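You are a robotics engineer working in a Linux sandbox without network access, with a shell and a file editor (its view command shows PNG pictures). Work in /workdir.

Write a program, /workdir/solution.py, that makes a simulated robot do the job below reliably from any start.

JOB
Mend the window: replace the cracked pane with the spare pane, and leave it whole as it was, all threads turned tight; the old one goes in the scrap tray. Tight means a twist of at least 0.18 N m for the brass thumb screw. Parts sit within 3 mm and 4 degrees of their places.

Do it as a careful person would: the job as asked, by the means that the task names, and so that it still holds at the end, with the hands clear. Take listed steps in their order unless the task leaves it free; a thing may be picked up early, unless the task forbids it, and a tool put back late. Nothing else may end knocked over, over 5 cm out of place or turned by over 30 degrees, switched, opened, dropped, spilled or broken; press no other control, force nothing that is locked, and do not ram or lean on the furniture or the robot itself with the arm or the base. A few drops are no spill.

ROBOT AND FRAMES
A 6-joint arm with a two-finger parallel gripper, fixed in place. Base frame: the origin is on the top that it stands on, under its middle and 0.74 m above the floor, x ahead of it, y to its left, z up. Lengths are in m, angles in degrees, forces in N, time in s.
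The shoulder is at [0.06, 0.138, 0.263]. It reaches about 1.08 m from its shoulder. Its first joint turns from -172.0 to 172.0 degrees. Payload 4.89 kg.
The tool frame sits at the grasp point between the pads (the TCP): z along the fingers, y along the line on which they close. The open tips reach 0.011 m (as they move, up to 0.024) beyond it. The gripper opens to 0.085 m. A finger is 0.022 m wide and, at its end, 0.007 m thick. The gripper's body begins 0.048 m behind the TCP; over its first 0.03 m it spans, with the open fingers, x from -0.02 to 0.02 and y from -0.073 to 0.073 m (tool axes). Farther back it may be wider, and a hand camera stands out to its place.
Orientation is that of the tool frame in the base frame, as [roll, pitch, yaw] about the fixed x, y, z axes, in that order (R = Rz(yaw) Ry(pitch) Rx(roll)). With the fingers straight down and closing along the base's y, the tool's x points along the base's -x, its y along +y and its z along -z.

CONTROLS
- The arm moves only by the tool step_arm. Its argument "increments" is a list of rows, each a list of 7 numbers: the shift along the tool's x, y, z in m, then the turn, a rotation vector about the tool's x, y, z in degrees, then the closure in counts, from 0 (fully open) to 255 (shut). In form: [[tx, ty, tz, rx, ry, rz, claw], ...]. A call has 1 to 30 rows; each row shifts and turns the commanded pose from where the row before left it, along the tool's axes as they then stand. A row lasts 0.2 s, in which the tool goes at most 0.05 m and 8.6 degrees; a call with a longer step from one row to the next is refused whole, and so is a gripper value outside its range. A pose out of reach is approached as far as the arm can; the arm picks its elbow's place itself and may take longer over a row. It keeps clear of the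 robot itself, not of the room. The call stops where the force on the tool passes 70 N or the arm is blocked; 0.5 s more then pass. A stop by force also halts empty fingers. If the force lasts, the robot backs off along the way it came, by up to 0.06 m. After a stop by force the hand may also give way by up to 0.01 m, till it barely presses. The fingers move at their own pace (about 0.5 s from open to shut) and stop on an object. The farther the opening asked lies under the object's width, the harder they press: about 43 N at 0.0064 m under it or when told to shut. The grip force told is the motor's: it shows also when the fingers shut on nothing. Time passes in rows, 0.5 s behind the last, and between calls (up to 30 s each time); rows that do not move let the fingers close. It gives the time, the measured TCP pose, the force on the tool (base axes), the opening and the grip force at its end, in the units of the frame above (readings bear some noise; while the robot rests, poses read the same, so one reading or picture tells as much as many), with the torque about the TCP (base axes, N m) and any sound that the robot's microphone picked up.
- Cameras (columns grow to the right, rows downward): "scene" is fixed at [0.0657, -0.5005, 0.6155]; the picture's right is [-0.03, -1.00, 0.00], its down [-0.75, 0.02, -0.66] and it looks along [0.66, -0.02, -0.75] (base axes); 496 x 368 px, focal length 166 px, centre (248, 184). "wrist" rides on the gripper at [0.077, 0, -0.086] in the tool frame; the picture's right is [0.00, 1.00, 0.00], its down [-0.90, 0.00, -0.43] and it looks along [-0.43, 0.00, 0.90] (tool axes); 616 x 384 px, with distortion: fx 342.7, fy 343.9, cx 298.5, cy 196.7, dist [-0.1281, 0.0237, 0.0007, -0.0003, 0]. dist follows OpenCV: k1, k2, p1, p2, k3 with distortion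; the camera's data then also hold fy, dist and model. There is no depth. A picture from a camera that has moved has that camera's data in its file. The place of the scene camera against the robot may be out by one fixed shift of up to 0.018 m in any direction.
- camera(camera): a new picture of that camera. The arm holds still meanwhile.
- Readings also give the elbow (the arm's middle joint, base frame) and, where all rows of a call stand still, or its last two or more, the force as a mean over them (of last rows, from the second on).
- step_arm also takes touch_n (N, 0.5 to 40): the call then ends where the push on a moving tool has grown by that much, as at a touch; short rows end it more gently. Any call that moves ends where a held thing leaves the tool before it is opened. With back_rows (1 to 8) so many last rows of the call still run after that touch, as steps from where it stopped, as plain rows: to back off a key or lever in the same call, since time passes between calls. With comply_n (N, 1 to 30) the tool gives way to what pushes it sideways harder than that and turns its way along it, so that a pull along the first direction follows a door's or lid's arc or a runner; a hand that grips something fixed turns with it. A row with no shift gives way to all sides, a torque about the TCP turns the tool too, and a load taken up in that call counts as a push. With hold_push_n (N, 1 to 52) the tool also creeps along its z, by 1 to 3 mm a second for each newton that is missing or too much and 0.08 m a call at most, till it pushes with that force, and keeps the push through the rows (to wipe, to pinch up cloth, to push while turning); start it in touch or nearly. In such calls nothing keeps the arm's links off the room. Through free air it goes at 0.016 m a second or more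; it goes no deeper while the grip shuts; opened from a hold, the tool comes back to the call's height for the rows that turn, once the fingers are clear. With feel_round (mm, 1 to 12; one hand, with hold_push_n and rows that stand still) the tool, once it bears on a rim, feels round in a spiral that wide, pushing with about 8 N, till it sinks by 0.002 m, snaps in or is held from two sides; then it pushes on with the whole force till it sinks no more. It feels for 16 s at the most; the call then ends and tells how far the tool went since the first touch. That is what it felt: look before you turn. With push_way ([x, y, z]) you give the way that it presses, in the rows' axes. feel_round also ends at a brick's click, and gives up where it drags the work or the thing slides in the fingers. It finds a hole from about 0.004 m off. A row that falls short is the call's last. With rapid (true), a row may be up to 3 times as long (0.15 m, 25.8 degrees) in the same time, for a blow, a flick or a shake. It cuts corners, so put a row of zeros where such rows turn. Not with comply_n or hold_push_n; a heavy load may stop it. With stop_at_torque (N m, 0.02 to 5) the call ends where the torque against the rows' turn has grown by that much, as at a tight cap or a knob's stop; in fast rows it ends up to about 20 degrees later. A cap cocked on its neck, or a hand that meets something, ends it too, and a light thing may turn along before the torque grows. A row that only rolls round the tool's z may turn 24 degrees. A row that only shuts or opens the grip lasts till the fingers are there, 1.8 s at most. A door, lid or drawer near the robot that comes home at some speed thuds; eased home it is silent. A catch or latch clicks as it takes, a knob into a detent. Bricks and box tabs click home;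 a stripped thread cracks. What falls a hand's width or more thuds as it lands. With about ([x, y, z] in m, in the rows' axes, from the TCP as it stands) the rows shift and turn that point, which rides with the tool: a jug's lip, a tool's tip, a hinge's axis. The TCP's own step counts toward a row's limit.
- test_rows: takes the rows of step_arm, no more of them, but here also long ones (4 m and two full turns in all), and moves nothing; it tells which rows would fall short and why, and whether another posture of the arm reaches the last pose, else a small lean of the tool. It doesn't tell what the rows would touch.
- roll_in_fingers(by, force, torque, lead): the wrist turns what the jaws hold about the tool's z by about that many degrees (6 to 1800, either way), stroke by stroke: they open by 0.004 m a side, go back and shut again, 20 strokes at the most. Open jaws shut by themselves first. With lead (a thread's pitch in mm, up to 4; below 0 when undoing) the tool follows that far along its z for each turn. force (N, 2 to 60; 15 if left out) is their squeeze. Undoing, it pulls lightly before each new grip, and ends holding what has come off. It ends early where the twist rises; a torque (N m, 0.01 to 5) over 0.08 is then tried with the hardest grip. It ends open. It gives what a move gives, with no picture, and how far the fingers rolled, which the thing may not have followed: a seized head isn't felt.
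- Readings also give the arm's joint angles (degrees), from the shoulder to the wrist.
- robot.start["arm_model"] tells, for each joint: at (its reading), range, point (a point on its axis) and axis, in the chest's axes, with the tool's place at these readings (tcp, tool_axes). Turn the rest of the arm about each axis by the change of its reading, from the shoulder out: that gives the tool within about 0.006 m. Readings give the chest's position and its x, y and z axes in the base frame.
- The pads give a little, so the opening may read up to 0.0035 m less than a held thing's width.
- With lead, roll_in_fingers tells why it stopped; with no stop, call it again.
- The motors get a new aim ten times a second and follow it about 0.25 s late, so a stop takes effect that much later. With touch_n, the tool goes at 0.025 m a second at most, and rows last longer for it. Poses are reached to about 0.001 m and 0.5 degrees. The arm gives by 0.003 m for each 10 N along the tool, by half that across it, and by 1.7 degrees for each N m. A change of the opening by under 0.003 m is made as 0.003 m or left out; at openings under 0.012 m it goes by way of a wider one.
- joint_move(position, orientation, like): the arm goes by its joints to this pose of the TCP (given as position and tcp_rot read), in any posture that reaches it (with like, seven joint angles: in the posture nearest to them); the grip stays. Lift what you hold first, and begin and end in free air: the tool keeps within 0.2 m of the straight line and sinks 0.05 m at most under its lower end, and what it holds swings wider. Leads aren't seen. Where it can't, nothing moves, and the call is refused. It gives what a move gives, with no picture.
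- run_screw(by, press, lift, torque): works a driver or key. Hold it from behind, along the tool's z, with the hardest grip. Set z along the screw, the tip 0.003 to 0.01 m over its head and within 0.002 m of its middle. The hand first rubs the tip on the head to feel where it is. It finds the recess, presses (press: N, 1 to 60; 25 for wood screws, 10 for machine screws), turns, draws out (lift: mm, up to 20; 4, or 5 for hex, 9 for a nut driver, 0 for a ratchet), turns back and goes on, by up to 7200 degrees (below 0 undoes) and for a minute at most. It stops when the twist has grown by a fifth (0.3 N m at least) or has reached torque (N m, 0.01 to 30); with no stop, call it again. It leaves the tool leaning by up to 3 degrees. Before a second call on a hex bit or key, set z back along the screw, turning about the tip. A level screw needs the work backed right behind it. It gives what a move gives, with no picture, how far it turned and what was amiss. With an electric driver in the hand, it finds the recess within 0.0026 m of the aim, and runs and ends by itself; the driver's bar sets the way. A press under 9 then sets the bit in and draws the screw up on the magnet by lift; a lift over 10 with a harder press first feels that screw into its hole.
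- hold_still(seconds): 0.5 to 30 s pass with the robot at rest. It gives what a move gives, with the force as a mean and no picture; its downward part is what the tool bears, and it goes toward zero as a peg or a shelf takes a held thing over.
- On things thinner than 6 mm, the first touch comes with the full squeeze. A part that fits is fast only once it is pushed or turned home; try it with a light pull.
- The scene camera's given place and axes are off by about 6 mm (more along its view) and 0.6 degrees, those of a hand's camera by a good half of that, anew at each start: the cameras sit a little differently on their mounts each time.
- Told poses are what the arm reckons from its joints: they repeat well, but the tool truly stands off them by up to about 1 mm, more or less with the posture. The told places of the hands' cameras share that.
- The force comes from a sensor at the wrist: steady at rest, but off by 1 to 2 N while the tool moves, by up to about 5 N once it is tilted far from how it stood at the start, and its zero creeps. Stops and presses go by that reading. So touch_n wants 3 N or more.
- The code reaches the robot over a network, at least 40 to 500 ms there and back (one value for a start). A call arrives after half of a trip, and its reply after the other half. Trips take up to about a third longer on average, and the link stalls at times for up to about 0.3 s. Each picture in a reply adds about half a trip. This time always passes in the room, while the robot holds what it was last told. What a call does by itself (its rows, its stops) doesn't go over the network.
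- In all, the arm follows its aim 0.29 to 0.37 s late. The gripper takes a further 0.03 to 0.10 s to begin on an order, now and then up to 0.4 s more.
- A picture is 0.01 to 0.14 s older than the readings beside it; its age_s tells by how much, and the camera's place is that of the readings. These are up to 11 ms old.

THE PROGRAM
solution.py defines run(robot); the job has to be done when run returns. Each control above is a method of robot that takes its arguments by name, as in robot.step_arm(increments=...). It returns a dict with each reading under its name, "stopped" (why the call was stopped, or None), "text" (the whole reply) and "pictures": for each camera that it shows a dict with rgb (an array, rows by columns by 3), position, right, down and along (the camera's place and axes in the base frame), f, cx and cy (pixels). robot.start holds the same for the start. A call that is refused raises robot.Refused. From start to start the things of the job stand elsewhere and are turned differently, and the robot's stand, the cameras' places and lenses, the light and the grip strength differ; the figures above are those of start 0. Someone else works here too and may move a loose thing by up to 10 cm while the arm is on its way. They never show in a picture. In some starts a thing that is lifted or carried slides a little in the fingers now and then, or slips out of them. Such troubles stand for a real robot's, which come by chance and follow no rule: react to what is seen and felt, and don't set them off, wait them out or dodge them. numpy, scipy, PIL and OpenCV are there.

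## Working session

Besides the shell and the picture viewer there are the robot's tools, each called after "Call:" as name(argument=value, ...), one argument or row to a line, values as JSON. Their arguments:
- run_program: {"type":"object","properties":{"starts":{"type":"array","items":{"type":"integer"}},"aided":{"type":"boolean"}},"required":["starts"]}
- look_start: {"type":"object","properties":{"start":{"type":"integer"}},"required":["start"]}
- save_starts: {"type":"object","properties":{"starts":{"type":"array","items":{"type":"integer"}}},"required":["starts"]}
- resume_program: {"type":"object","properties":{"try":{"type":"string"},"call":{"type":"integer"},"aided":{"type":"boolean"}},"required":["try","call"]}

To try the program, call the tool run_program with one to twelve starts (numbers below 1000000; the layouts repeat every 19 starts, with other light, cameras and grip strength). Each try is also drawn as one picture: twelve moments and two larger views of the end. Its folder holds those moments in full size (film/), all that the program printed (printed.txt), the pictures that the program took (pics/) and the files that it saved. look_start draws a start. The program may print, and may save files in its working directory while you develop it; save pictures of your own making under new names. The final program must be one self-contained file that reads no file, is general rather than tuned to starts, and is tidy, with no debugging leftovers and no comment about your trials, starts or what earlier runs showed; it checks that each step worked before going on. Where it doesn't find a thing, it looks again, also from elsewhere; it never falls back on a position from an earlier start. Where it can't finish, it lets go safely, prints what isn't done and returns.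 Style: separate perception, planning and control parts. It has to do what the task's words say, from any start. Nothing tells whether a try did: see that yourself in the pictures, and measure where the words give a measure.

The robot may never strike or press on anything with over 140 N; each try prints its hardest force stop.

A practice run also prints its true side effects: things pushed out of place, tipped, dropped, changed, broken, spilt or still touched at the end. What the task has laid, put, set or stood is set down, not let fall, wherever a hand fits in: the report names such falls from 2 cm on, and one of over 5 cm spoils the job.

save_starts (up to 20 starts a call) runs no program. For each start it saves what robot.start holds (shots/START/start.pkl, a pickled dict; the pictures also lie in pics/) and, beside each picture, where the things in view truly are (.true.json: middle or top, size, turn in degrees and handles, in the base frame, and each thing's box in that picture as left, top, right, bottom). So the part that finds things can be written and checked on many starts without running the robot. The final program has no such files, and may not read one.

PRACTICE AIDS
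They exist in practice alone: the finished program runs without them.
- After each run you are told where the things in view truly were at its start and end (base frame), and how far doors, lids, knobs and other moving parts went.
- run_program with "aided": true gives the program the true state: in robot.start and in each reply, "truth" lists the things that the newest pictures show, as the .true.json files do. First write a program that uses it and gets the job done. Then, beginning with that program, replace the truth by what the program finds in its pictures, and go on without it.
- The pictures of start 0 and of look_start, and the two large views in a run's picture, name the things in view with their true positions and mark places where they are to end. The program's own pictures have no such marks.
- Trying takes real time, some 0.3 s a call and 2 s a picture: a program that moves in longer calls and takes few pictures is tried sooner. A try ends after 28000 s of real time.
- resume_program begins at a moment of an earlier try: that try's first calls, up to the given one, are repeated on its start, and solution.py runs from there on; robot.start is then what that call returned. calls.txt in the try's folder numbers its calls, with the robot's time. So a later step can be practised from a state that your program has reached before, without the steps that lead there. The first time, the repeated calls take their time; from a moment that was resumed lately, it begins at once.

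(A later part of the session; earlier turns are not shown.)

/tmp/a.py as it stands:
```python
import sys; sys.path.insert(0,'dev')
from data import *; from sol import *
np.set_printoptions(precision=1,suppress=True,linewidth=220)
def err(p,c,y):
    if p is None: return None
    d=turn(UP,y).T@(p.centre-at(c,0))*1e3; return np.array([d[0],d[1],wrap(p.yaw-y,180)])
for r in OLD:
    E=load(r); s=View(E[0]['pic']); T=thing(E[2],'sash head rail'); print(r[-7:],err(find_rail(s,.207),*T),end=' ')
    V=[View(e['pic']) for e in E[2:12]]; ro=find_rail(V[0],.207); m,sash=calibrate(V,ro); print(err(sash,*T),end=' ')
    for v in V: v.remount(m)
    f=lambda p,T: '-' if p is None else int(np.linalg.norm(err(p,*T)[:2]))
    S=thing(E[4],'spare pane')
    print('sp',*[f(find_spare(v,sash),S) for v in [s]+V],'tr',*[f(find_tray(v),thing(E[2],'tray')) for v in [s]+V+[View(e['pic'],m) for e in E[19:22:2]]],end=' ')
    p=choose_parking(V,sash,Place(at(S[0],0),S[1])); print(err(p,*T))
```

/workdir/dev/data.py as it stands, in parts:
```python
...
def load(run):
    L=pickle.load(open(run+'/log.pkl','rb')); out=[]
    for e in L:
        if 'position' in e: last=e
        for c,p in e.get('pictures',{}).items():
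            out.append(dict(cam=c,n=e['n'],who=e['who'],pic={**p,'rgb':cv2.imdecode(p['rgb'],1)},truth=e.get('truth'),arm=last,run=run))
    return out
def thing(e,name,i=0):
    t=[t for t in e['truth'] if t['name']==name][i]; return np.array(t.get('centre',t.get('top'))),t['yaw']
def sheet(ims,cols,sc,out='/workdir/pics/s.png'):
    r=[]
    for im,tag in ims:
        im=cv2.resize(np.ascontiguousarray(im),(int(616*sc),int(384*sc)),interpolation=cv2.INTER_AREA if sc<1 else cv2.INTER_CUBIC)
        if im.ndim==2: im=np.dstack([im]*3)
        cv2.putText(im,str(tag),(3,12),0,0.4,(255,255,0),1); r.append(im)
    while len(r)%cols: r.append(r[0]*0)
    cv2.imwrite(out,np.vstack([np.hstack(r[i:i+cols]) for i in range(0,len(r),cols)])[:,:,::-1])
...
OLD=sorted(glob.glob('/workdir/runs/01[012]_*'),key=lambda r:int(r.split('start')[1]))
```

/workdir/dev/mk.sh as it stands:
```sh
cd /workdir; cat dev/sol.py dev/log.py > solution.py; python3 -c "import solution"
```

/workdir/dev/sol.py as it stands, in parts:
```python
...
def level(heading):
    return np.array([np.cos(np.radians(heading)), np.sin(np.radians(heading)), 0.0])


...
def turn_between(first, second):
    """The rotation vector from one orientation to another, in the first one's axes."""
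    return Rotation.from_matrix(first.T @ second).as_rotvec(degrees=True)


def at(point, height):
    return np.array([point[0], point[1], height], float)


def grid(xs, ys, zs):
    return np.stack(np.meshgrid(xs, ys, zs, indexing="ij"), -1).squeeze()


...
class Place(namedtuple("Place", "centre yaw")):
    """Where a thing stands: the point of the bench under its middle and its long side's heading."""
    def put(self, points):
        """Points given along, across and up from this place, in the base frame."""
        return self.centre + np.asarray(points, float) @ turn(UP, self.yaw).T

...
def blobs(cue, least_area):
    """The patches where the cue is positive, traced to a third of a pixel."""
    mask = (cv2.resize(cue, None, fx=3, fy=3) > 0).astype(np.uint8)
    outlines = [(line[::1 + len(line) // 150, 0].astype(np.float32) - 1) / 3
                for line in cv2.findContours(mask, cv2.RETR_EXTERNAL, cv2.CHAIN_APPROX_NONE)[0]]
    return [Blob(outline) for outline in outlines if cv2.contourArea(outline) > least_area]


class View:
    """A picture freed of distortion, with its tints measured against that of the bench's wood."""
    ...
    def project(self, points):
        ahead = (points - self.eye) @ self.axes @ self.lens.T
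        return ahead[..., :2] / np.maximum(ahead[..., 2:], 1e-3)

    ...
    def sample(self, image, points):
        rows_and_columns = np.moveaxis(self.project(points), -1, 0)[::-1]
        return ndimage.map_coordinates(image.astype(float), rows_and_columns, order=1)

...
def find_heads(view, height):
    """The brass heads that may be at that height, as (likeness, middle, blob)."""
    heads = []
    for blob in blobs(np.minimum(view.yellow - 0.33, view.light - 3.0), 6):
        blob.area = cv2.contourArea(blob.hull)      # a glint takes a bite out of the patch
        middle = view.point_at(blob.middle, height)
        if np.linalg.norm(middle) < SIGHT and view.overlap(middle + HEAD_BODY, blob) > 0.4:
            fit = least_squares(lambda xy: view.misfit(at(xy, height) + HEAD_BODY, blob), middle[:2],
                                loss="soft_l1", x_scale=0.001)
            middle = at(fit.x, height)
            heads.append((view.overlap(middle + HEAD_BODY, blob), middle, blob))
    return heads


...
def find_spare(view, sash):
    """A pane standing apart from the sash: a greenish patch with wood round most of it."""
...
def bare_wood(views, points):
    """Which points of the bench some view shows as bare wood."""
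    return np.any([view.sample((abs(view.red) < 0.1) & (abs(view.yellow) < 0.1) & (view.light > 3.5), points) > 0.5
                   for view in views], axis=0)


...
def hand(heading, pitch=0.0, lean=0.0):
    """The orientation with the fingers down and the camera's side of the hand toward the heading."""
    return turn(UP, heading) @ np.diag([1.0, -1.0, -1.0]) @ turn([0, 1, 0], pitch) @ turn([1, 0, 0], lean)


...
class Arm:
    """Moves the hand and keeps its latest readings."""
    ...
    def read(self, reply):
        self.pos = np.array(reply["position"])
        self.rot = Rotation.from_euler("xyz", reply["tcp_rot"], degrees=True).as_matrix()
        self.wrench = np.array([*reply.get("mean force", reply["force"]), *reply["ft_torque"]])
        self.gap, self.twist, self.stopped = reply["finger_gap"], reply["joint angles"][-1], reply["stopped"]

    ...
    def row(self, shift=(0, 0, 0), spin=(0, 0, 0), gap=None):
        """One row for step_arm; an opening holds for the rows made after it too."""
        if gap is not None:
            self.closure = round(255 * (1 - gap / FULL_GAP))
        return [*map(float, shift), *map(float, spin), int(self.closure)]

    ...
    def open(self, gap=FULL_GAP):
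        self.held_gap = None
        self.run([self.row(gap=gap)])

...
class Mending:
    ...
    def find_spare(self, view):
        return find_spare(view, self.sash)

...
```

```bash
cd /workdir; cat > /tmp/b.py <<'E'
import sys; sys.path.insert(0,'dev')
from data import *; from sol import *
rows=[]
for s in (3,5,7,14,16,18,11,29):
    E=load([r for r in OLD if r.endswith('start%d'%s)][0]); v=View(E[0]['pic']); C,y=thing(E[2],'sash head rail'); col=[]
    for sg in (1,-1):
        q=v.project(at(C,.207)+sg*.129*level(y)); q=tuple(np.round(q))
        big=lambda x:cv2.resize(x,None,fx=5,fy=5,interpolation=0)
        col+=[big(cv2.getRectSubPix(E[0]['pic']['rgb'],(41,41),(q[0]-50,q[1]-30)))]
        ye=cv2.getRectSubPix(v.yellow,(41,41),q); col+=[big(np.dstack([ye>0.12,ye>0.22,ye>0.33]).astype(np.uint8)*255)]
    print(s,[(round(h[0],2),h[1].round(2)) for h in find_heads(v,.207)])
    rows.append(np.vstack(col))
cv2.imwrite('pics/s.png',np.hstack(rows)[:,:,::-1])
E
python3 /tmp/b.py
```

```text
3 [(0.86, array([ 0.33, -0.64,  0.21]))]
5 [(0.91, array([ 0.29, -0.7 ,  0.21]))]
7 [(0.86, array([ 0.3 , -0.69,  0.21]))]
14 [(0.81, array([ 0.28, -0.7 ,  0.21]))]
16 [(0.87, array([ 0.29, -0.7 ,  0.21]))]
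18 [(0.89, array([ 0.29, -0.7 ,  0.21]))]
11 [(0.94, array([ 0.28, -0.7 ,  0.21])), (0.53, array([ 0.28, -0.44,  0.21]))]
29 [(0.89, array([ 0.24, -0.64,  0.21])), (0.82, array([ 0.24, -0.38,  0.21]))]
```

View /workdir/pics/s.png

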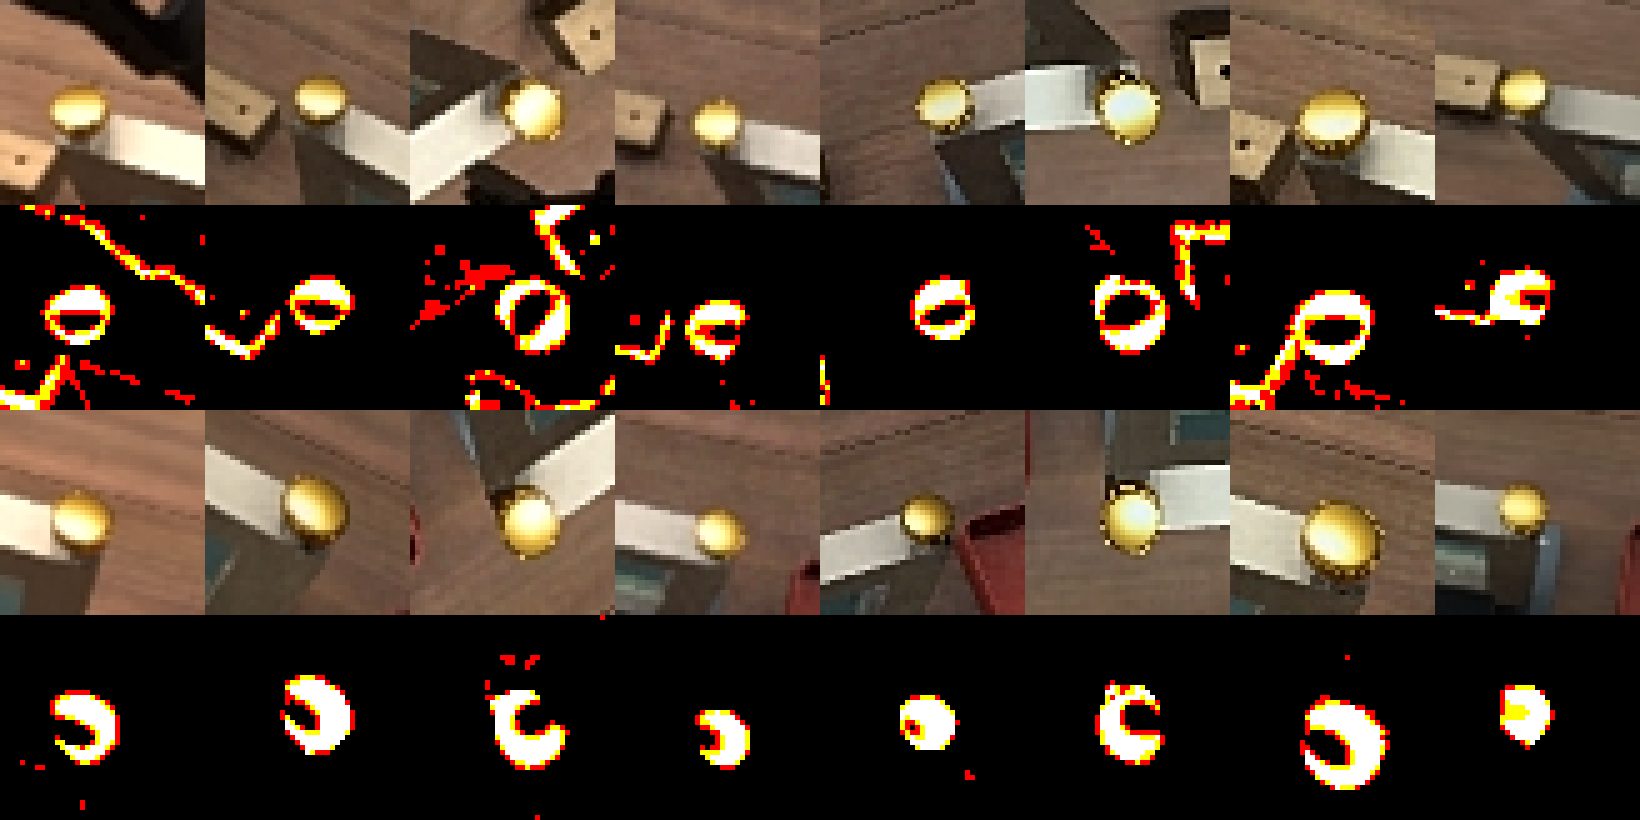

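```bash
cd /workdir; python3 - <<'E'
s=open('dev/sol.py').read()
s=s.replace('''    heads = []
    for blob in blobs(np.minimum(view.yellow - 0.33, view.light - 3.0), 6):
        blob.area = cv2.contourArea(blob.hull)      # a glint takes a bite out of the patch
''','''    brass = np.minimum(view.yellow - 0.33, view.light - 3.0)
    disc = cv2.getStructuringElement(cv2.MORPH_ELLIPSE, (25, 25))
    glint = np.minimum(cv2.morphologyEx(brass, cv2.MORPH_CLOSE, disc), view.light - 5.0)
    heads = []
    for blob in blobs(np.maximum(brass, glint), 6):
''')
open('dev/sol.py','w').write(s)
E
python3 /tmp/a.py | cut -c1-48 | paste - - ; sh dev/mk.sh
```

```text
_start1 [3.  7.5 0.1] [-0.  -0.1  0. ] sp 6 3 2 	_start2 [ 8.3  6.  -1.1] [ 0.4 -0.4 -0.1] sp 7 1
_start3 [ 7.8  8.7 -0.1] [-0.1  0.7 -0. ] sp - -	_start4 [-7.  13.5  0.3] [ 0.3 -0.6  0. ] sp - -
_start5 [-4.7 -4.6 -0.8] [-0.4 -0.1  0.1] sp 10 	_start6 [ 3.9 10.8  0.6] [-0.1 -0.3 -0.1] sp - 1
_start7 [ 5.8 -7.8 -0.1] [-0.   0.2 -0. ] sp - -	_start8 [ 3.8 15.1  0. ] [ 1.3  0.3 -0. ] sp - -
_start9 [ 2.6 -5.5  0.1] [-0.8  1.3 -0. ] sp - -	start10 [  0.9 -13.8   0.1] [-0.   0.5  0.1] sp 
start11 [-5.   9.9 -0.1] [-0.2  0.4  0.1] sp 9 -	start12 [ 9.7 14.7  0. ] [-0.7 -0.1  0. ] sp 25 
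start13 [ -6.6 -19.1  -0.3] [ 0.3  0.1 -0.1] sp 	start14 [-5.3 12.7 -0. ] [ 0.7 -0.2  0. ] sp - -
start15 [ 5. -5.  1.] [-0.   0.3  0. ] sp 2 - - 	start16 [-6.6  4.   0.3] [1.  0.2 0. ] sp - - - 
start17 [  0.9 -11.2   0.1] [ 0.4  0.  -0. ] sp 	start18 [ 0.5 -3.3 -0.1] [0.  0.1 0. ] sp 5 1 - 
start19 [ 8.1 11.2 -0.3] [-0.5 -0.1  0. ] sp - -	start20 [-7.  -0.  -0.6] [-0.2  0.4 -0.1] sp 7 2
start21 [  5.8 -27.9  -0.5] [ 0.1 -0.5 -0. ] sp 	start25 [ 1.1 -5.2 -0.1] [-0.1  0.5 -0.1] sp - 0
start26 [-0.9 19.9  0.6] [-0.7 -0.3  0. ] sp 24 	start28 [-7.   2.  -0.1] [ 0.6 -0.4 -0. ] sp - -
start29 [11.7 -2.7 -0.4] [ 0.2 -0.   0. ] sp - -	start31 [ -8.6 -13.3  -0.2] [-0.2 -0.4 -0. ] sp 
```

Call:
run_program(
  starts=[0,2,3,6,9,12,21,26],
  aided=true,
)

```text
start 0: the program ran to its end; ended at 859 s after 348 calls; force stops 0; side effects: none; picture: runs/014_start0/film.png
truly, at the start (base frame, m): glass pane middle [0.34, -0.58, 0.103], turned 90.0 degrees; spare pane middle [0.314, -0.188, 0.076], turned 100.0 degrees; sash head rail middle [0.34, -0.52, 0.177], turned 90.0 degrees; brass thumb screw middle [0.34, -0.649, 0.185], turned 90.0 degrees; brass thumb screw middle [0.34, -0.391, 0.185], turned 90.0 degrees; cracked pane middle [0.34, -0.46, 0.103], turned 90.0 degrees; tray top [0.32, -0.83, 0.004], turned 90.0 degrees
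truly, at the end (base frame, m): glass pane middle [0.34, -0.58, 0.103], turned 90.0 degrees; spare pane middle [0.34, -0.46, 0.103], turned 90.0 degrees; sash head rail middle [0.339, -0.52, 0.177], turned 90.0 degrees; brass thumb screw middle [0.34, -0.649, 0.185], turned -44.0 degrees; brass thumb screw middle [0.34, -0.391, 0.185], turned -36.0 degrees; cracked pane middle [0.319, -0.864, 0.006], turned -180.0 degrees; tray top [0.32, -0.831, 0.004], turned 90.0 degrees; scrap tray middle [0.32, -0.831, 0.018], turned 90.0 degrees
The window is mended.

start 2: the program ran to its end; ended at 1082 s after 452 calls; force stops 0; side effects: none; picture: runs/014_start2/film.png
truly, at the start (base frame, m): glass pane middle [0.523, 0.156, 0.103], turned -135.0 degrees; spare pane middle [0.443, -0.2, 0.076], turned -147.0 degrees; sash head rail middle [0.481, 0.113, 0.177], turned -135.0 degrees; brass thumb screw middle [0.572, 0.204, 0.185], turned -135.0 degrees; brass thumb screw middle [0.39, 0.022, 0.185], turned -135.0 degrees; cracked pane middle [0.438, 0.071, 0.103], turned -135.0 degrees; tray top [0.714, 0.318, 0.004], turned -135.0 degrees
truly, at the end (base frame, m): glass pane middle [0.523, 0.155, 0.103], turned -135.0 degrees; spare pane middle [0.438, 0.071, 0.103], turned -135.0 degrees; sash head rail middle [0.481, 0.112, 0.177], turned -135.0 degrees; brass thumb screw middle [0.572, 0.204, 0.184], turned 96.0 degrees; brass thumb screw middle [0.39, 0.022, 0.184], turned 105.0 degrees; cracked pane middle [0.738, 0.342, 0.006], turned 135.0 degrees; tray top [0.715, 0.319, 0.004], turned -135.0 degrees; scrap tray middle [0.715, 0.319, 0.018], turned -135.0 degrees; window sash leaflet middle [0.956, 0.124, 0.133],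 turned -122.0 degrees
The window is mended.

start 3: the program ran to its end; ended at 763 s after 350 calls; force stops 0; side effects: none; picture: runs/014_start3/film.png
truly, at the start (base frame, m): glass pane middle [0.34, -0.58, 0.103], turned 90.0 degrees; spare pane middle [0.253, -0.182, 0.076], turned 98.0 degrees; sash head rail middle [0.34, -0.52, 0.177], turned 90.0 degrees; brass thumb screw middle [0.34, -0.649, 0.185], turned 90.0 degrees; brass thumb screw middle [0.34, -0.391, 0.185], turned 90.0 degrees; cracked pane middle [0.34, -0.46, 0.103], turned 90.0 degrees; tray top [0.32, -0.83, 0.004], turned 90.0 degrees
truly, at the end (base frame, m): glass pane middle [0.34, -0.58, 0.103], turned 90.0 degrees; spare pane middle [0.34, -0.46, 0.103], turned 90.0 degrees; sash head rail middle [0.34, -0.52, 0.177], turned 90.0 degrees; brass thumb screw middle [0.34, -0.649, 0.185], turned -27.0 degrees; brass thumb screw middle [0.34, -0.391, 0.185], turned -37.0 degrees; cracked pane middle [0.316, -0.864, 0.006], turned 180.0 degrees; tray top [0.32, -0.832, 0.004], turned 90.0 degrees; screw block middle [0.4, -0.23, 0.016], turned 90.0 degrees; pane holder middle [0.252, -0.182, 0.02], turned 98.0 degrees
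The window is mended.

start 6: the program ran to its end; ended at 852 s after 394 calls; force stops 0; side effects: none; picture: runs/014_start6/film.png
truly, at the start (base frame, m): glass pane middle [0.11, 0.63, 0.103], turned -90.0 degrees; spare pane middle [0.274, 0.258, 0.076], turned -107.0 degrees; sash head rail middle [0.11, 0.57, 0.177], turned -90.0 degrees; brass thumb screw middle [0.11, 0.699, 0.185], turned -90.0 degrees; brass thumb screw middle [0.11, 0.441, 0.185], turned -90.0 degrees; cracked pane middle [0.11, 0.51, 0.103], turned -90.0 degrees; tray top [0.13, 0.88, 0.004], turned -90.0 degrees
truly, at the end (base frame, m): glass pane middle [0.11, 0.63, 0.103], turned -90.0 degrees; spare pane middle [0.11, 0.51, 0.103], turned -90.0 degrees; sash head rail middle [0.11, 0.57, 0.177], turned -90.0 degrees; brass thumb screw middle [0.11, 0.699, 0.184], turned 143.0 degrees; brass thumb screw middle [0.11, 0.441, 0.184], turned 131.0 degrees; cracked pane middle [0.131, 0.914, 0.006], turned 180.0 degrees; tray top [0.13, 0.881, 0.004], turned -90.0 degrees; screw block middle [0.05, 0.28, 0.016], turned -90.0 degrees; pane holder middle [0.272, 0.258, 0.02], turned -107.0 degrees
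The window is mended.

start 9: the program ran to its end; ended at 953 s after 421 calls; force stops 0; side effects: none; picture: runs/014_start9/film.png
truly, at the start (base frame, m): glass pane middle [0.289, -0.629, 0.103], turned 90.0 degrees; spare pane middle [0.101, -0.343, 0.076], turned 98.0 degrees; sash head rail middle [0.289, -0.569, 0.177], turned 90.0 degrees; brass thumb screw middle [0.289, -0.698, 0.184], turned 90.0 degrees; brass thumb screw middle [0.289, -0.44, 0.184], turned 90.0 degrees; cracked pane middle [0.289, -0.509, 0.103], turned 90.0 degrees; tray top [0.269, -0.879, 0.004], turned 90.0 degrees
truly, at the end (base frame, m): glass pane middle [0.289, -0.629, 0.103], turned 90.0 degrees; spare pane middle [0.289, -0.51, 0.103], turned 90.0 degrees; sash head rail middle [0.289, -0.569, 0.177], turned 90.0 degrees; brass thumb screw middle [0.289, -0.698, 0.184], turned -43.0 degrees; cracked pane middle [0.267, -0.913, 0.006], turned -180.0 degrees; tray top [0.269, -0.881, 0.004], turned 90.0 degrees; scrap tray middle [0.269, -0.881, 0.017], turned 90.0 degrees; window sash leaflet middle [0.013, -0.814, 0.133], turned 82.0 degrees
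The window is mended.

start 12: the program ran to its end; ended at 286 s after 126 calls; force stops 0; side effects: none; picture: runs/014_start12/film.png
truly, at the start (base frame, m): glass pane middle [0.453, 0.085, 0.103], turned -135.0 degrees; spare pane middle [0.312, -0.285, 0.076], turned -150.0 degrees; sash head rail middle [0.41, 0.042, 0.177], turned -135.0 degrees; brass thumb screw middle [0.501, 0.134, 0.185], turned -135.0 degrees; brass thumb screw middle [0.319, -0.049, 0.185], turned -135.0 degrees; cracked pane middle [0.368, 0.0, 0.103], turned -135.0 degrees; tray top [0.643, 0.247, 0.004], turned -135.0 degrees
truly, at the end (base frame, m): glass pane middle [0.453, 0.085, 0.103], turned -135.0 degrees; spare pane middle [0.312, -0.285, 0.076], turned -150.0 degrees; sash head rail middle [0.41, 0.042, 0.177], turned -135.0 degrees; brass thumb screw middle [0.501, 0.134, 0.19], turned -55.0 degrees; brass thumb screw middle [0.319, -0.048, 0.19], turned -54.0 degrees; cracked pane middle [0.368, 0.0, 0.103], turned -135.0 degrees; tray top [0.643, 0.247, 0.004], turned -135.0 degrees; window sash leaflet middle [0.757, 0.05, 0.133], turned -132.0 degrees
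Not done: take the head rail off; lay the cracked pane in the scrap tray; fit the spare pane; put the head rail back; tighten the thumb screws (there is no room to set the rail down)

start 21: the program ran to its end; ended at 778 s after 388 calls; force stops 0; side effects: none; picture: runs/014_start21/film.png
truly, at the start (base frame, m): glass pane middle [0.523, 0.156, 0.103], turned -135.0 degrees; spare pane middle [0.443, -0.2, 0.076], turned -147.0 degrees; sash head rail middle [0.481, 0.113, 0.177], turned -135.0 degrees; brass thumb screw middle [0.572, 0.204, 0.185], turned -135.0 degrees; brass thumb screw middle [0.39, 0.022, 0.185], turned -135.0 degrees; cracked pane middle [0.438, 0.071, 0.103], turned -135.0 degrees; tray top [0.714, 0.318, 0.004], turned -135.0 degrees; pane holder middle [0.444, -0.202, 0.02], turned -147.0 degrees
truly, at the end (base frame, m): glass pane middle [0.523, 0.156, 0.103], turned -135.0 degrees; spare pane middle [0.439, 0.071, 0.103], turned -135.0 degrees; sash head rail middle [0.481, 0.113, 0.177], turned -135.0 degrees; brass thumb screw middle [0.572, 0.204, 0.184], turned 98.0 degrees; brass thumb screw middle [0.39, 0.022, 0.184], turned 108.0 degrees; cracked pane middle [0.738, 0.342, 0.006], turned 135.0 degrees; tray top [0.715, 0.319, 0.004], turned -135.0 degrees; scrap tray middle [0.715, 0.319, 0.018], turned -135.0 degrees; window sash leaflet middle [0.956, 0.124, 0.133], turned -122.0 degrees
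The window is mended.

start 26: the program ran to its end; ended at 779 s after 353 calls; force stops 0; side effects: none; picture: runs/014_start26/film.png
truly, at the start (base frame, m): glass pane middle [0.289, -0.629, 0.103], turned 90.0 degrees; spare pane middle [0.122, -0.3, 0.076], turned 55.0 degrees; sash head rail middle [0.289, -0.569, 0.177], turned 90.0 degrees; brass thumb screw middle [0.289, -0.698, 0.184], turned 90.0 degrees; brass thumb screw middle [0.289, -0.44, 0.184], turned 90.0 degrees; cracked pane middle [0.289, -0.509, 0.103], turned 90.0 degrees; tray top [0.269, -0.879, 0.004], turned 90.0 degrees
truly, at the end (base frame, m): glass pane middle [0.289, -0.629, 0.103], turned 90.0 degrees; spare pane middle [0.288, -0.509, 0.103], turned 90.0 degrees; sash head rail middle [0.289, -0.57, 0.177], turned 90.0 degrees; brass thumb screw middle [0.289, -0.698, 0.184], turned -46.0 degrees; brass thumb screw middle [0.289, -0.44, 0.184], turned -32.0 degrees; cracked pane middle [0.269, -0.913, 0.006], turned 180.0 degrees; tray top [0.269, -0.881, 0.004], turned 90.0 degrees; scrap tray middle [0.269, -0.881, 0.017], turned 90.0 degrees; window sash leaflet middle [0.021, -0.95, 0.133], turned 90.0 degrees
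The window is mended.
```

```bash
cd /workdir; cat > dev/stat.py <<'E'
import pickle,sys,numpy as np,re
for f in sys.argv[1:]:
    L=pickle.load(open(f+'/log.pkl','rb'))
    cnt=lambda *k,a=None: sum(all(x in e['who'] for x in k) and (a is None or a in e['args']) for e in L)
    pics=lambda k: sum(k in e['who'] and e['call']=='camera' for e in L)
    tw=[e['ft_torque'][2] for e in L if e['who'].endswith('tighten_screw>screw') and 'stop_at_torque' not in e['args']]
    print('==',f,'grip',max(e.get('gripper_force',0) for e in L),'dabs pane',cnt('try_spare','feel_into',a='touch_n'),'rail',cnt('try_rail_on','feel_into',a='touch_n'),'slides',cnt('push_pane_home',a='touch_n'),'out',cnt('try_old_pane','slide',a='touch_n'),'undo',cnt('undo_screw>screw'),'start',cnt('start_screw>screw'),'seek',pics('seek'),'meas',pics('measure'),'maxF %.0f'%max(np.linalg.norm(e.get('force',0)) for e in L),'tw',tw)
    for e in L:
        if 'position' not in e: continue
        ex=[l for l in e['text'].split('\n') if not l.startswith(('clock','position','tcp_rot','force','ft_torque','finger_gap','gripper_force','joint','elbow','chest','mean f','hardest','stops so')) and 'as much as was asked' not in l and 'by the amount asked' not in l]
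        if ex and e['n']: print('  ',e['n'],e['who'],ex)
E
mv dev/stat.py dev/st.py; python3 dev/st.py runs/014*; python3 dev/inhand.py runs/014* | cut -c1-200
cat > dev/tr.py <<'E'
import pickle,sys,numpy as np
np.set_printoptions(precision=1,suppress=True,linewidth=220)
L=pickle.load(open(sys.argv[1]+'/log.pkl','rb'))
for e in L:
    if all(k in e['who']+str(e['args']) for k in sys.argv[2:]) and 'position' in e:
        print(e['n'],'>'.join(x for x in e['who'].split('>')[-4:] if x not in('follow','persist','line'))[-26:],np.array(e['position'])*1e3,np.array([e['tcp_rot'][0]%360-180,*e['tcp_rot'][1:]]),'j7',e['joint angles'][-1],e['force'],e['ft_torque'],'g',e['gripper_force'],'STOP' if e['stopped'] else '')
E
python3 dev/tr.py runs/014_start3 'tighten_screw>screw'
```

```text
== runs/014_start0 grip 43.2 dabs pane 1 rail 1 slides 5 out 4 undo 14 start 4 seek 0 meas 6 maxF 12 tw [0.5, 0.27, 0.36, 0.41, 0.26, 0.42]
== runs/014_start12 grip 30.1 dabs pane 0 rail 0 slides 0 out 0 undo 14 start 0 seek 0 meas 0 maxF 11 tw []
== runs/014_start2 grip 30.4 dabs pane 1 rail 13 slides 5 out 5 undo 14 start 4 seek 0 meas 10 maxF 11 tw [0.34, 0.28, 0.28, 0.32, 0.34, 0.36, 0.43, 0.3]
   145 scrap_old_pane>persist>try_old_pane>slide>line>follow ['stopped in row 12: the held thing left the tool; the commanded pose is now the measured one']
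   307 refit_rail>persist>try_rail_on>travel>rise>follow ['stopped in row 7: the held thing left the tool; the commanded pose is now the measured one']
== runs/014_start21 grip 35.4 dabs pane 7 rail 1 slides 5 out 4 undo 14 start 4 seek 0 meas 6 maxF 12 tw [0.19, 0.34, 0.25, 0.12, 0.35, 0.3, 0.37, 0.19, 0.29, 0.33, 0.31]
== runs/014_start26 grip 44.6 dabs pane 1 rail 1 slides 5 out 4 undo 14 start 4 seek 0 meas 6 maxF 10 tw [0.36, 0.45, 0.24, 0.42, 0.2, 0.22, 0.39, 0.42]
== runs/014_start3 grip 36.3 dabs pane 1 rail 1 slides 5 out 4 undo 14 start 4 seek 1 meas 8 maxF 11 tw [0.27, 0.27, 0.3, 0.35, 0.36, 0.31, 0.13, 0.24, 0.28, 0.33]
== runs/014_start6 grip 38.4 dabs pane 1 rail 1 slides 5 out 4 undo 14 start 4 seek 10 meas 18 maxF 10 tw [0.32, 0.46, 0.4, 0.33, 0.38, 0.25, 0.27, 0.28, 0.35, 0.39]
   206 fit_spare>persist>try_spare>measure>look>travel>follow ["out of reach, approached as far as the arm can: row 13 (row 13: the arm would meet the robot's body; short by 0.008 m and 0.0 degrees)"]
== runs/014_start9 grip 36.3 dabs pane 6 rail 1 slides 5 out 4 undo 14 start 4 seek 12 meas 24 maxF 16 tw [0.27, 0.33, 0.13, 0.39, 0.25, 0.29, 0.23, 0.4, 0.13, 0.1, 0.24, 0.29, 0.33, 0.42]
   163 fit_spare>persist>try_spare>measure>look>travel>follow ["out of reach, approached as far as the arm can: row 16 (row 16: the arm would meet the robot's body; short by 0.016 m and 0.0 degrees)"]
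   173 fit_spare>persist>try_spare>measure>look>travel>follow ["out of reach, approached as far as the arm can: row 19 (row 19: the arm would meet the robot's body; short by 0.001 m and 6.0 degrees)"]
   174 fit_spare>persist>try_spare>measure>look>travel>follow ["out of reach, approached as far as the arm can: row 1 (row 1: the arm would meet the robot's body; short by 0.001 m and 3.0 degrees)"]
   194 fit_spare>persist>try_spare>line>follow ['stopped in row 6: the held thing left the tool; the commanded pose is now the measured one']
   209 fit_spare>persist>try_spare>measure>look>travel>follow ["out of reach, approached as far as the arm can: row 16 (row 16: the arm would meet the robot's body; short by 0.001 m and 6.0 degrees)"]
   223 fit_spare>persist>try_spare>pick>pick>reach_down>line>follow ["out of reach, approached as far as the arm can: row 8 (row 8: the arm would meet the robot's body; short by 0.003 m and 0.0 degrees)"]
   224 fit_spare>persist>try_spare>pick>pick>reach_down>settle>line>follow ["out of reach, approached as far as the arm can: row 1 (row 1: the arm would meet the robot's body; short by 0.009 m and 0.0 degrees)"]
   225 fit_spare>persist>try_spare>pick>pick>reach_down>settle>line>follow ["out of reach, approached as far as the arm can: row 1 (row 1: the arm would meet the robot's body; short by 0.009 m and 0.0 degrees)"]
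   226 fit_spare>persist>try_spare>pick>pick>reach_down>settle>line>follow ["out of reach, approached as far as the arm can: row 1 (row 1: the arm would meet the robot's body; short by 0.009 m and 0.0 degrees)"]
   227 fit_spare>persist>try_spare>pick>pick>reach_down>settle>line>follow ["out of reach, approached as far as the arm can: row 1 (row 1: the arm would meet the robot's body; short by 0.009 m and 0.0 degrees)"]
   228 fit_spare>persist>try_spare>pick>pick>reach_down>settle>line>follow ["out of reach, approached as far as the arm can: row 1 (row 1: the arm would meet the robot's body; short by 0.009 m and 0.0 degrees)"]
== runs/014_start0
   158 396.2 cracked pane was [-0.8  0.8 57.7] inhand [-1.1 -0.8 56.8] tilt 15 z 0.3106 [0.193, 0.318] grip 38.9
== runs/014_start12
== runs/014_start2
   145 ['stopped in row 12: the held thing left the tool; the commanded pose is now the measured one']
   186 469.0 MOVED pane holder [ 0.444 -0.202  0.02 ] [ 0.442 -0.199  0.02 ] -147.0 0 tcp [ 0.4423 -0.1989  0.124 ]
   228 567.3 sash head rail was [-1.1  0.4 11.4] inhand [-0.6 -0.  15.6] tilt 0 z 0.2356 [0.205, 0.235] grip 29.2
   307 ['stopped in row 7: the held thing left the tool; the commanded pose is now the measured one']
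   307 LEFT sash head rail [0.381 0.215 0.015] -136.0 0 tcp [0.3819 0.2116 0.1656]
== runs/014_start21
   177 381.3 spare pane was [ 0.9 -0.4 48.3] inhand [ 0.4 -0.2 53.1] tilt 0 z 0.3101 [0.192, 0.321] grip 32.0
   178 386.0 spare pane was [ 0.4 -0.2 53.1] inhand [ 0.  -0.1 59.8] tilt 1 z 0.3108 [0.186, 0.316] grip 31.3
== runs/014_start26
   152 345.0 cracked pane was [ 0.6 -0.1 57.8] inhand [ 0.   0.3 60.9] tilt 0 z 0.3099 [0.184, 0.313] grip 40.5
== runs/014_start3
   155 338.9 cracked pane was [-0.2  0.9 57.6] inhand [ 0.1 -0.5 57.8] tilt 15 z 0.3107 [0.192, 0.318] grip 32.1
== runs/014_start6
   206 ["out of reach, approached as far as the arm can: row 13 (row 13: the arm would meet the robot's body; short by 0.008 m and 0.0 degrees)"]
== runs/014_start9
   150 362.9 cracked pane was [ 0.7  0.9 57.2] inhand [-1.   0.4 57.2] tilt 0 z 0.3102 [0.189, 0.317] grip 32.4
   163 ["out of reach, approached as far as the arm can: row 16 (row 16: the arm would meet the robot's body; short by 0.016 m and 0.0 degrees)"]
   173 ["out of reach, approached as far as the arm can: row 19 (row 19: the arm would meet the robot's body; short by 0.001 m and 6.0 degrees)"]
   174 ["out of reach, approached as far as the arm can: row 1 (row 1: the arm would meet the robot's body; short by 0.001 m and 3.0 degrees)"]
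   194 ['stopped in row 6: the held thing left the tool; the commanded pose is now the measured one']
   194 LEFT spare pane [ 0.098 -0.341  0.076] 98.0 2 tcp [ 0.0997 -0.3431  0.165 ]
   209 ["out of reach, approached as far as the arm can: row 16 (row 16: the arm would meet the robot's body; short by 0.001 m and 6.0 degrees)"]
   223 ["out of reach, approached as far as the arm can: row 8 (row 8: the arm would meet the robot's body; short by 0.003 m and 0.0 degrees)"]
   224 ["out of reach, approached as far as the arm can: row 1 (row 1: the arm would meet the robot's body; short by 0.009 m and 0.0 degrees)"]
   225 ["out of reach, approached as far as the arm can: row 1 (row 1: the arm would meet the robot's body; short by 0.009 m and 0.0 degrees)"]
   226 ["out of reach, approached as far as the arm can: row 1 (row 1: the arm would meet the robot's body; short by 0.009 m and 0.0 degrees)"]
   227 ["out of reach, approached as far as the arm can: row 1 (row 1: the arm would meet the robot's body; short by 0.009 m and 0.0 degrees)"]
   228 ["out of reach, approached as far as the arm can: row 1 (row 1: the arm would meet the robot's body; short by 0.009 m and 0.0 degrees)"]
   230 527.8 spare pane was [-0.5  0.8 65.7] inhand [-5.9  1.9 80.4] tilt 0 z 0.1814 [0.037, 0.165] grip 32.4
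   232 535.3 spare pane was [-5.9  1.9 80.4] inhand [-4.4  1.4 80.3] tilt 0 z 0.3103 [0.165, 0.294] grip 32.9
   237 540.9 spare pane was [-4.4  1.4 80.3] inhand [-4.8  3.3 80.2] tilt 2 z 0.3072 [0.162, 0.291] grip 32.3
   247 555.2 spare pane was [-4.8  3.3 80.2] inhand [-5.   1.7 80.4] tilt 2 z 0.3114 [0.166, 0.295] grip 32.4
282 screws>tighten_screw>screw [ 339.6 -648.4  221. ] [  0.1   0.  -57.7] j7 160.0 [1.0, 0.5, 3.0] [0.0, 0.07, 0.03] g 16.9 
285 screws>tighten_screw>screw [ 339.7 -648.7  221.6] [  0.   -0.2 -57.7] j7 160.0 [3.5, 1.0, 1.5] [0.11, 0.13, 0.03] g 16.8 
288 screws>tighten_screw>screw [ 339.9 -649.2  221.7] [  0.   -0.2 -58. ] j7 160.4 [2.8, 1.2, 2.1] [0.04, 0.06, 0.02] g 20.8 
291 screws>tighten_screw>screw [ 340.  -648.9  222. ] [  0.2  -0.2 -58.1] j7 160.4 [3.9, 0.1, 3.7] [0.06, 0.21, 0.02] g 16.6 
294 screws>tighten_screw>screw [ 340.  -648.8  221.5] [   0.1    0.  -168.5] j7 -89.1 [-1.3, -1.4, 0.3] [0.19, 0.15, 0.0] g 17.8 STOP
297 screws>tighten_screw>screw [ 339.9 -648.6  222.9] [   0.3   -0.1 -117.1] j7 -140.5 [3.1, -2.6, 2.1] [0.07, 0.07, 0.27] g 35.8 
298 screws>tighten_screw>screw [ 339.5 -649.1  222.6] [   0.3   -0.1 -137.4] j7 -120.3 [0.0, -1.1, 2.2] [0.11, 0.0, 0.27] g 35.7 
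299 screws>tighten_screw>screw [ 339.7 -648.9  222.5] [   0.2   -0.2 -157. ] j7 -100.6 [0.8, -0.2, 0.1] [0.07, 0.14, 0.3] g 35.6 
300 screws>tighten_screw>screw [ 339.8 -648.9  222.5] [   0.1   -0.2 -176.9] j7 -80.6 [0.4, -1.1, -0.2] [0.16, 0.08, 0.35] g 35.1 
301 screws>tighten_screw>screw [ 339.4 -648.8  222.4] [  0.    0.  162.9] j7 -60.6 [0.1, 0.5, -0.1] [0.03, 0.08, 0.36] g 35.8 
320 screws>tighten_screw>screw [ 339.6 -390.6  221. ] [  0.    0.  -50.7] j7 160.1 [3.8, 0.9, 2.2] [0.09, 0.11, 0.04] g 17.5 
323 screws>tighten_screw>screw [ 339.9 -391.   221.2] [  0.    0.1 -51. ] j7 160.4 [4.1, 0.5, 0.1] [-0.04, 0.16, 0.04] g 17.3 
326 screws>tighten_screw>screw [ 339.9 -391.3  221.2] [  0.   -0.2 -50.8] j7 160.2 [0.2, 0.0, 3.0] [0.07, 0.05, 0.01] g 17.6 
329 screws>tighten_screw>screw [ 339.5 -390.5  220.9] [  0.   -0.3 -50.5] j7 159.9 [4.1, 1.1, 0.0] [0.04, 0.08, 0.03] g 17.8 
332 screws>tighten_screw>screw [ 339.  -390.8  221.6] [   0.1    0.  -176.4] j7 -74.2 [2.6, -0.2, 1.1] [0.3, 0.23, -0.08] g 17.0 STOP
335 screws>tighten_screw>screw [ 339.5 -390.9  222.3] [   0.3   -0.2 -109.7] j7 -141.0 [4.0, 0.5, 1.7] [0.2, 0.18, 0.31] g 36.3 
336 screws>tighten_screw>screw [ 339.3 -390.8  221.5] [   0.1   -0.1 -130.6] j7 -120.0 [5.0, 0.2, 0.4] [0.12, 0.22, 0.13] g 35.2 
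337 screws>tighten_screw>screw [ 338.8 -391.3  221.1] [   0.2    0.  -150.3] j7 -100.4 [1.7, -0.7, -3.6] [-0.02, 0.22, 0.24] g 35.2 
338 screws>tighten_screw>screw [ 338.5 -391.   220.8] [   0.3   -0.4 -170. ] j7 -80.5 [-2.5, -0.8, -4.0] [0.14, 0.07, 0.28] g 36.0 
339 screws>tighten_screw>screw [ 339.1 -390.8  220.8] [  0.    0.  169.9] j7 -60.5 [3.8, 0.3, -4.2] [0.03, 0.12, 0.33] g 35.8 
```

```bash
cd /workdir; cat > /tmp/b.py <<'E'
import sys; sys.path.insert(0,'dev')
from data import *; from sol import *
ims=[]
for s in (6,9):
    E=load('runs/014_start%d'%s); C,y=thing(E[3],'sash head rail'); w=View(E[3]['pic']).wood
    for e in [e for e in E if e['who'].endswith('try_spare>measure>look>wrist')][:4]:
        ims.append((e['pic']['rgb'],f"{s} n{e['n']} j7 {e['arm']['joint angles'][-1]} {find_spare(View(e['pic'],wood=w),Place(at(C,0),y)) is not None}"))
E=load('runs/014_start12'); ims+=[(e['pic']['rgb'],e['n']) for e in E[-2:]+E[3:5]]
sheet(ims,4,0.75)
E
python3 /tmp/b.py; python3 dev/tr.py runs/014_start9 try_spare pick | cut -c1-110
```

```text
184 pick>reach_down>travel [ 100.5 -342.4  309.7] [ 0.  -0.2 98.2] j7 -24.2 [0.1, 1.1, 0.1] [-0.13, 0.03, -0.0
185 pick>pick>reach_down>open [ 100.6 -342.4  309.7] [ 0.  -0.2 98.2] j7 -24.2 [-0.2, 1.2, 0.2] [-0.15, -0.02,
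186 pick>reach_down>travel [ 100.  -343.8  174.7] [-0.1  0.  97.8] j7 -24.1 [0.0, 0.2, 0.7] [-0.05, 0.0, -0.01
187 pick>reach_down [  99.7 -342.4  124.7] [ 0.3  0.1 98.2] j7 -24.3 [-1.2, 1.1, 1.1] [-0.17, -0.16, -0.01] g 
188 reach_down>settle [ 100.1 -342.3  123.7] [-0.2  0.  97.7] j7 -24.0 [-0.7, 0.2, 1.3] [-0.01, -0.08, 0.01] g
189 reach_down>settle [ 100.4 -343.4  125.1] [-0.2  0.  98.2] j7 -24.4 [-0.4, -0.3, 1.5] [0.04, -0.05, -0.01] 
190 reach_down>settle [ 100.2 -342.2  123.7] [ 0.3  0.1 98.2] j7 -24.2 [-0.4, 0.5, 0.7] [-0.07, -0.05, -0.01] 
191 reach_down>settle [ 100.1 -342.4  124.7] [-0.2  0.  97.7] j7 -24.0 [-0.1, -0.1, 0.0] [0.01, -0.01, -0.02] 
192 reach_down>settle [  99.7 -343.5  124.7] [ 0.2  0.  98.1] j7 -24.2 [0.1, 0.2, -0.3] [-0.03, 0.02, -0.02] g
193 try_spare>pick>pick [  99.7 -343.6  124.8] [ 0.1  0.  98. ] j7 -24.1 [-0.6, 1.4, 1.1] [-0.12, -0.07, -0.02
220 pick>reach_down>travel [  94.3 -341.9  309.8] [-0.3 -0.1 98. ] j7 -25.4 [0.0, 0.2, -0.5] [-0.03, 0.04, -0.
221 pick>pick>reach_down>open [  94.3 -341.9  309.7] [-0.3 -0.1 98. ] j7 -25.4 [0.0, 0.0, -0.2] [0.0, 0.05, -0
222 pick>reach_down>travel [  94.7 -342.2  175. ] [ 0.   0.3 98. ] j7 -25.2 [-0.1, -0.3, 0.8] [0.04, 0.01, 0.0
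223 pick>reach_down [  94.6 -341.9  141.5] [ 0.1 -0.2 98. ] j7 -25.0 [-0.6, -0.3, 1.2] [0.05, -0.05, -0.01] g 
224 reach_down>settle [  94.6 -342.   141.6] [ 0.1 -0.1 98. ] j7 -25.0 [-0.3, -0.4, 1.1] [0.06, -0.01, 0.0] g 
225 reach_down>settle [  94.6 -342.   141.6] [ 0.1 -0.1 98. ] j7 -25.0 [-0.5, -0.3, 1.1] [0.04, -0.05, 0.01] g
226 reach_down>settle [  94.6 -342.   141.6] [ 0.1 -0.2 98. ] j7 -25.0 [-0.7, -0.4, 1.2] [0.05, -0.08, -0.01] 
227 reach_down>settle [  94.6 -342.   141.6] [ 0.1 -0.2 98. ] j7 -25.0 [-0.5, -0.6, 1.0] [0.08, -0.04, 0.0] g 
228 reach_down>settle [  94.6 -342.   141.6] [ 0.1 -0.1 98. ] j7 -25.0 [-0.6, -0.4, 1.2] [0.06, -0.05, 0.0] g 
229 try_spare>pick>pick [  94.9 -341.9  141.7] [-0.2 -0.2 98. ] j7 -25.2 [1.5, 0.3, 1.2] [0.07, -0.09, 0.02] g
```

View /workdir/pics/s.png

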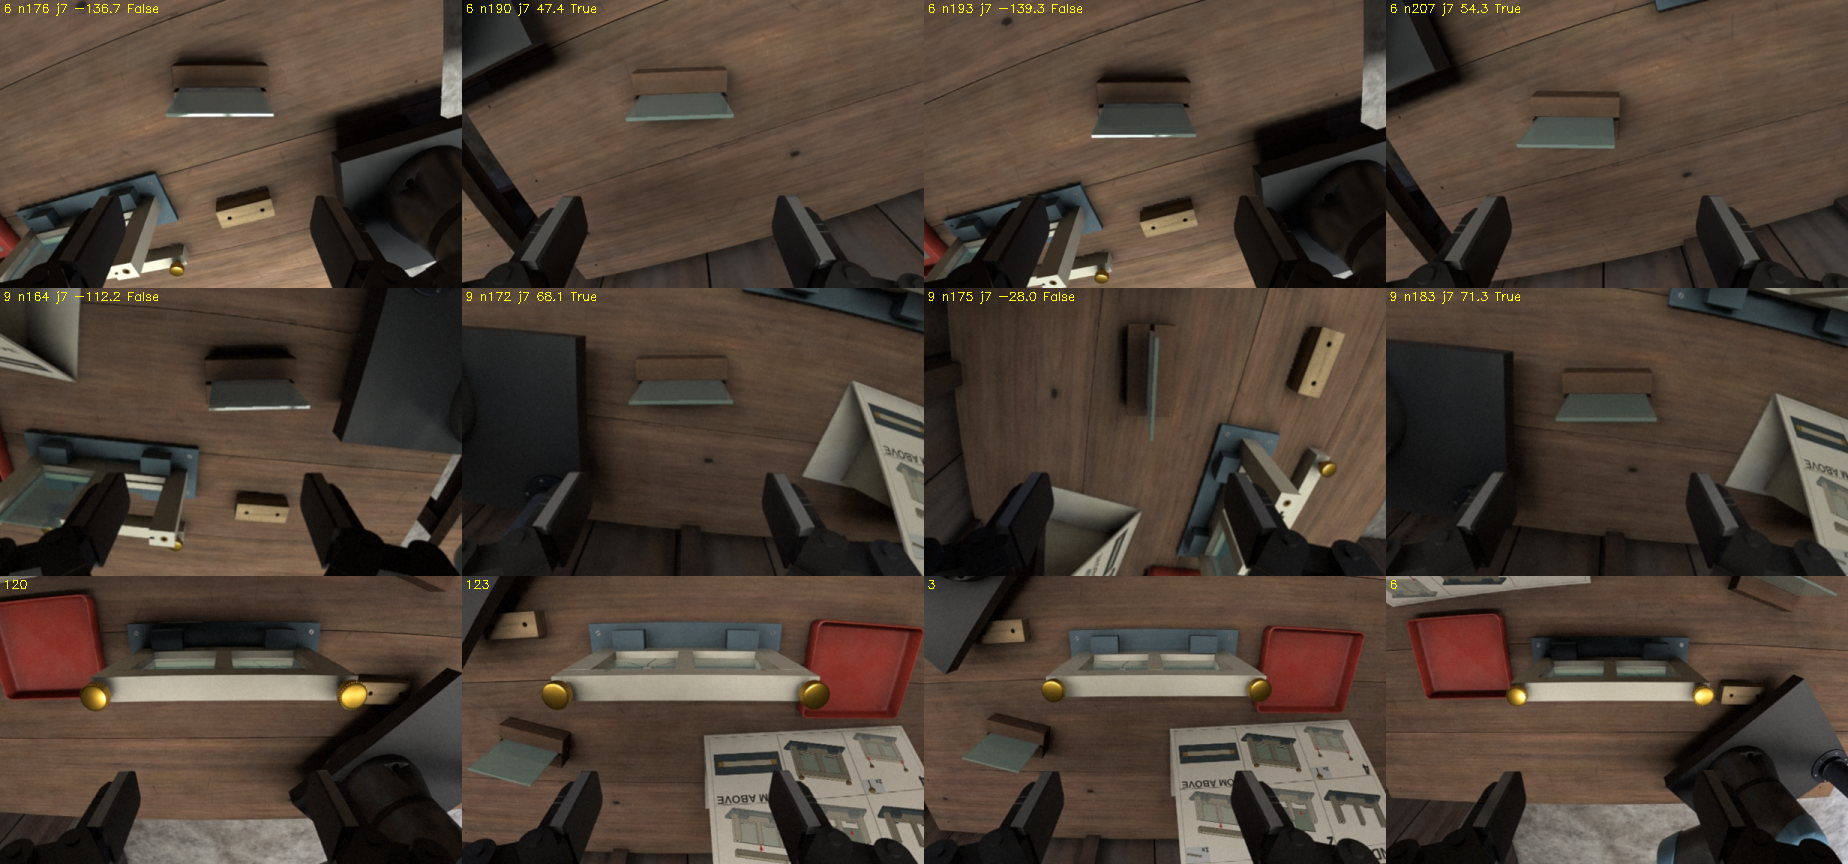

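```bash
cd /workdir; cat > /tmp/b.py <<'E'
import sys; sys.path.insert(0,'dev')
from data import *; from sol import *
np.set_printoptions(precision=2,suppress=True,linewidth=220)
ims=[]
for s,n in ((6,176),(6,193),(9,164),(9,172)):
    E=load('runs/014_start%d'%s); w=View(E[3]['pic']).wood; e=[e for e in E if e['n']==n][0]; v=View(e['pic'],wood=w); S,y=thing(e,'spare pane'); P=Place(at(S,0),y)
    pts=P.put(grid(np.linspace(-.04,.04,20),0,[.05,.07,.09,.11,.125]))
    print(s,n,'red',v.sample(v.red,pts).mean(0),'ye',v.sample(v.yellow,pts).mean(0),'l',v.sample(v.light,pts).mean(0))
print('plate',v.red[150:200,80:140].mean(),v.yellow[150:200,80:140].mean(),v.light[150:200,80:140].mean())
E=load('runs/014_start12'); V=[View(e['pic']) for e in E[3:] if e['cam']=='wrist']; C,y=thing(E[3],'sash head rail'); P=Place(at(C,0),y)
b=bare_wood(V,P.put(grid(np.arange(-.3,.301,.01),np.arange(-.3,.301,.02),0)))
for r,vv in zip(b.T,np.arange(-.3,.301,.02)): print('%5.2f'%vv,''.join('.' if x else '#' for x in r))
E
python3 /tmp/b.py
cat dev/sol.py > solution.py; cat >> solution.py <<'E'
def run(robot):
    a=Arm(robot); p=np.array([0.0946,-0.342,0.1245])
    for h,pi in ((98,0),(98,10),(98,-10),(98,5),(98,-5),(-82,0)):
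        R=hand(h,pi); d=robot.test_rows(increments=[a.row(a.rot.T@(p-a.pos),turn_between(a.rot,R))]); print(h,pi,d)
E
```

```text
6 176 red [-0.18 -0.2  -0.21 -0.21 -0.22] ye [-0.14 -0.12 -0.13 -0.13 -0.13] l [4.31 4.33 4.34 4.35 4.35]
6 193 red [-0.22 -0.24 -0.24 -0.24 -0.24] ye [-0.16 -0.14 -0.14 -0.14 -0.14] l [4.19 4.23 4.24 4.25 4.3 ]
9 164 red [-0.21 -0.22 -0.23 -0.23 -0.26] ye [-0.12 -0.12 -0.12 -0.12 -0.12] l [4.01 4.02 4.03 4.07 4.31]
9 172 red [-0.25 -0.25 -0.26 -0.26 -0.32] ye [-0.12 -0.12 -0.12 -0.12 -0.13] l [4.3  4.32 4.34 4.36 4.57]
plate -0.24033667 -0.24054508 3.6072612
-0.30 .................................................######.#..##
-0.28 ................................................#####....####
-0.26 ................................................###..########
-0.24 ..............................................###############
-0.22 ...............................................##############
-0.20 ................................................#############
-0.18 ...................................................##########
-0.16 ......................................................#######
-0.14 ......................................................#######
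-0.12 ........................................................#####
-0.10 ..........................................................###
-0.08 .............................................................
-0.06 .###.#.#.....................................................
-0.04 #########.......#...##..#....................................
-0.02 ##..#####......######..####.....#.#.#.....##.................
 0.00 #########......#........##.##....#######.#...................
 0.02 #########......###......######################...............
 0.04 #########......#######..######################...............
 0.06 #########....................................................
 0.08 #########....................................................
 0.10 #########....................................................
 0.12 .............................................................
 0.14 .............................................................
 0.16 ###########################...........................#......
 0.18 ##########################............................#......
 0.20 ##########################............................#...###
 0.22 ##########################...................................
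 0.24 ##########################...................................
 0.26 ##########################...................................
 0.28 ##########################...................................
 0.30 ##########################...................................
```

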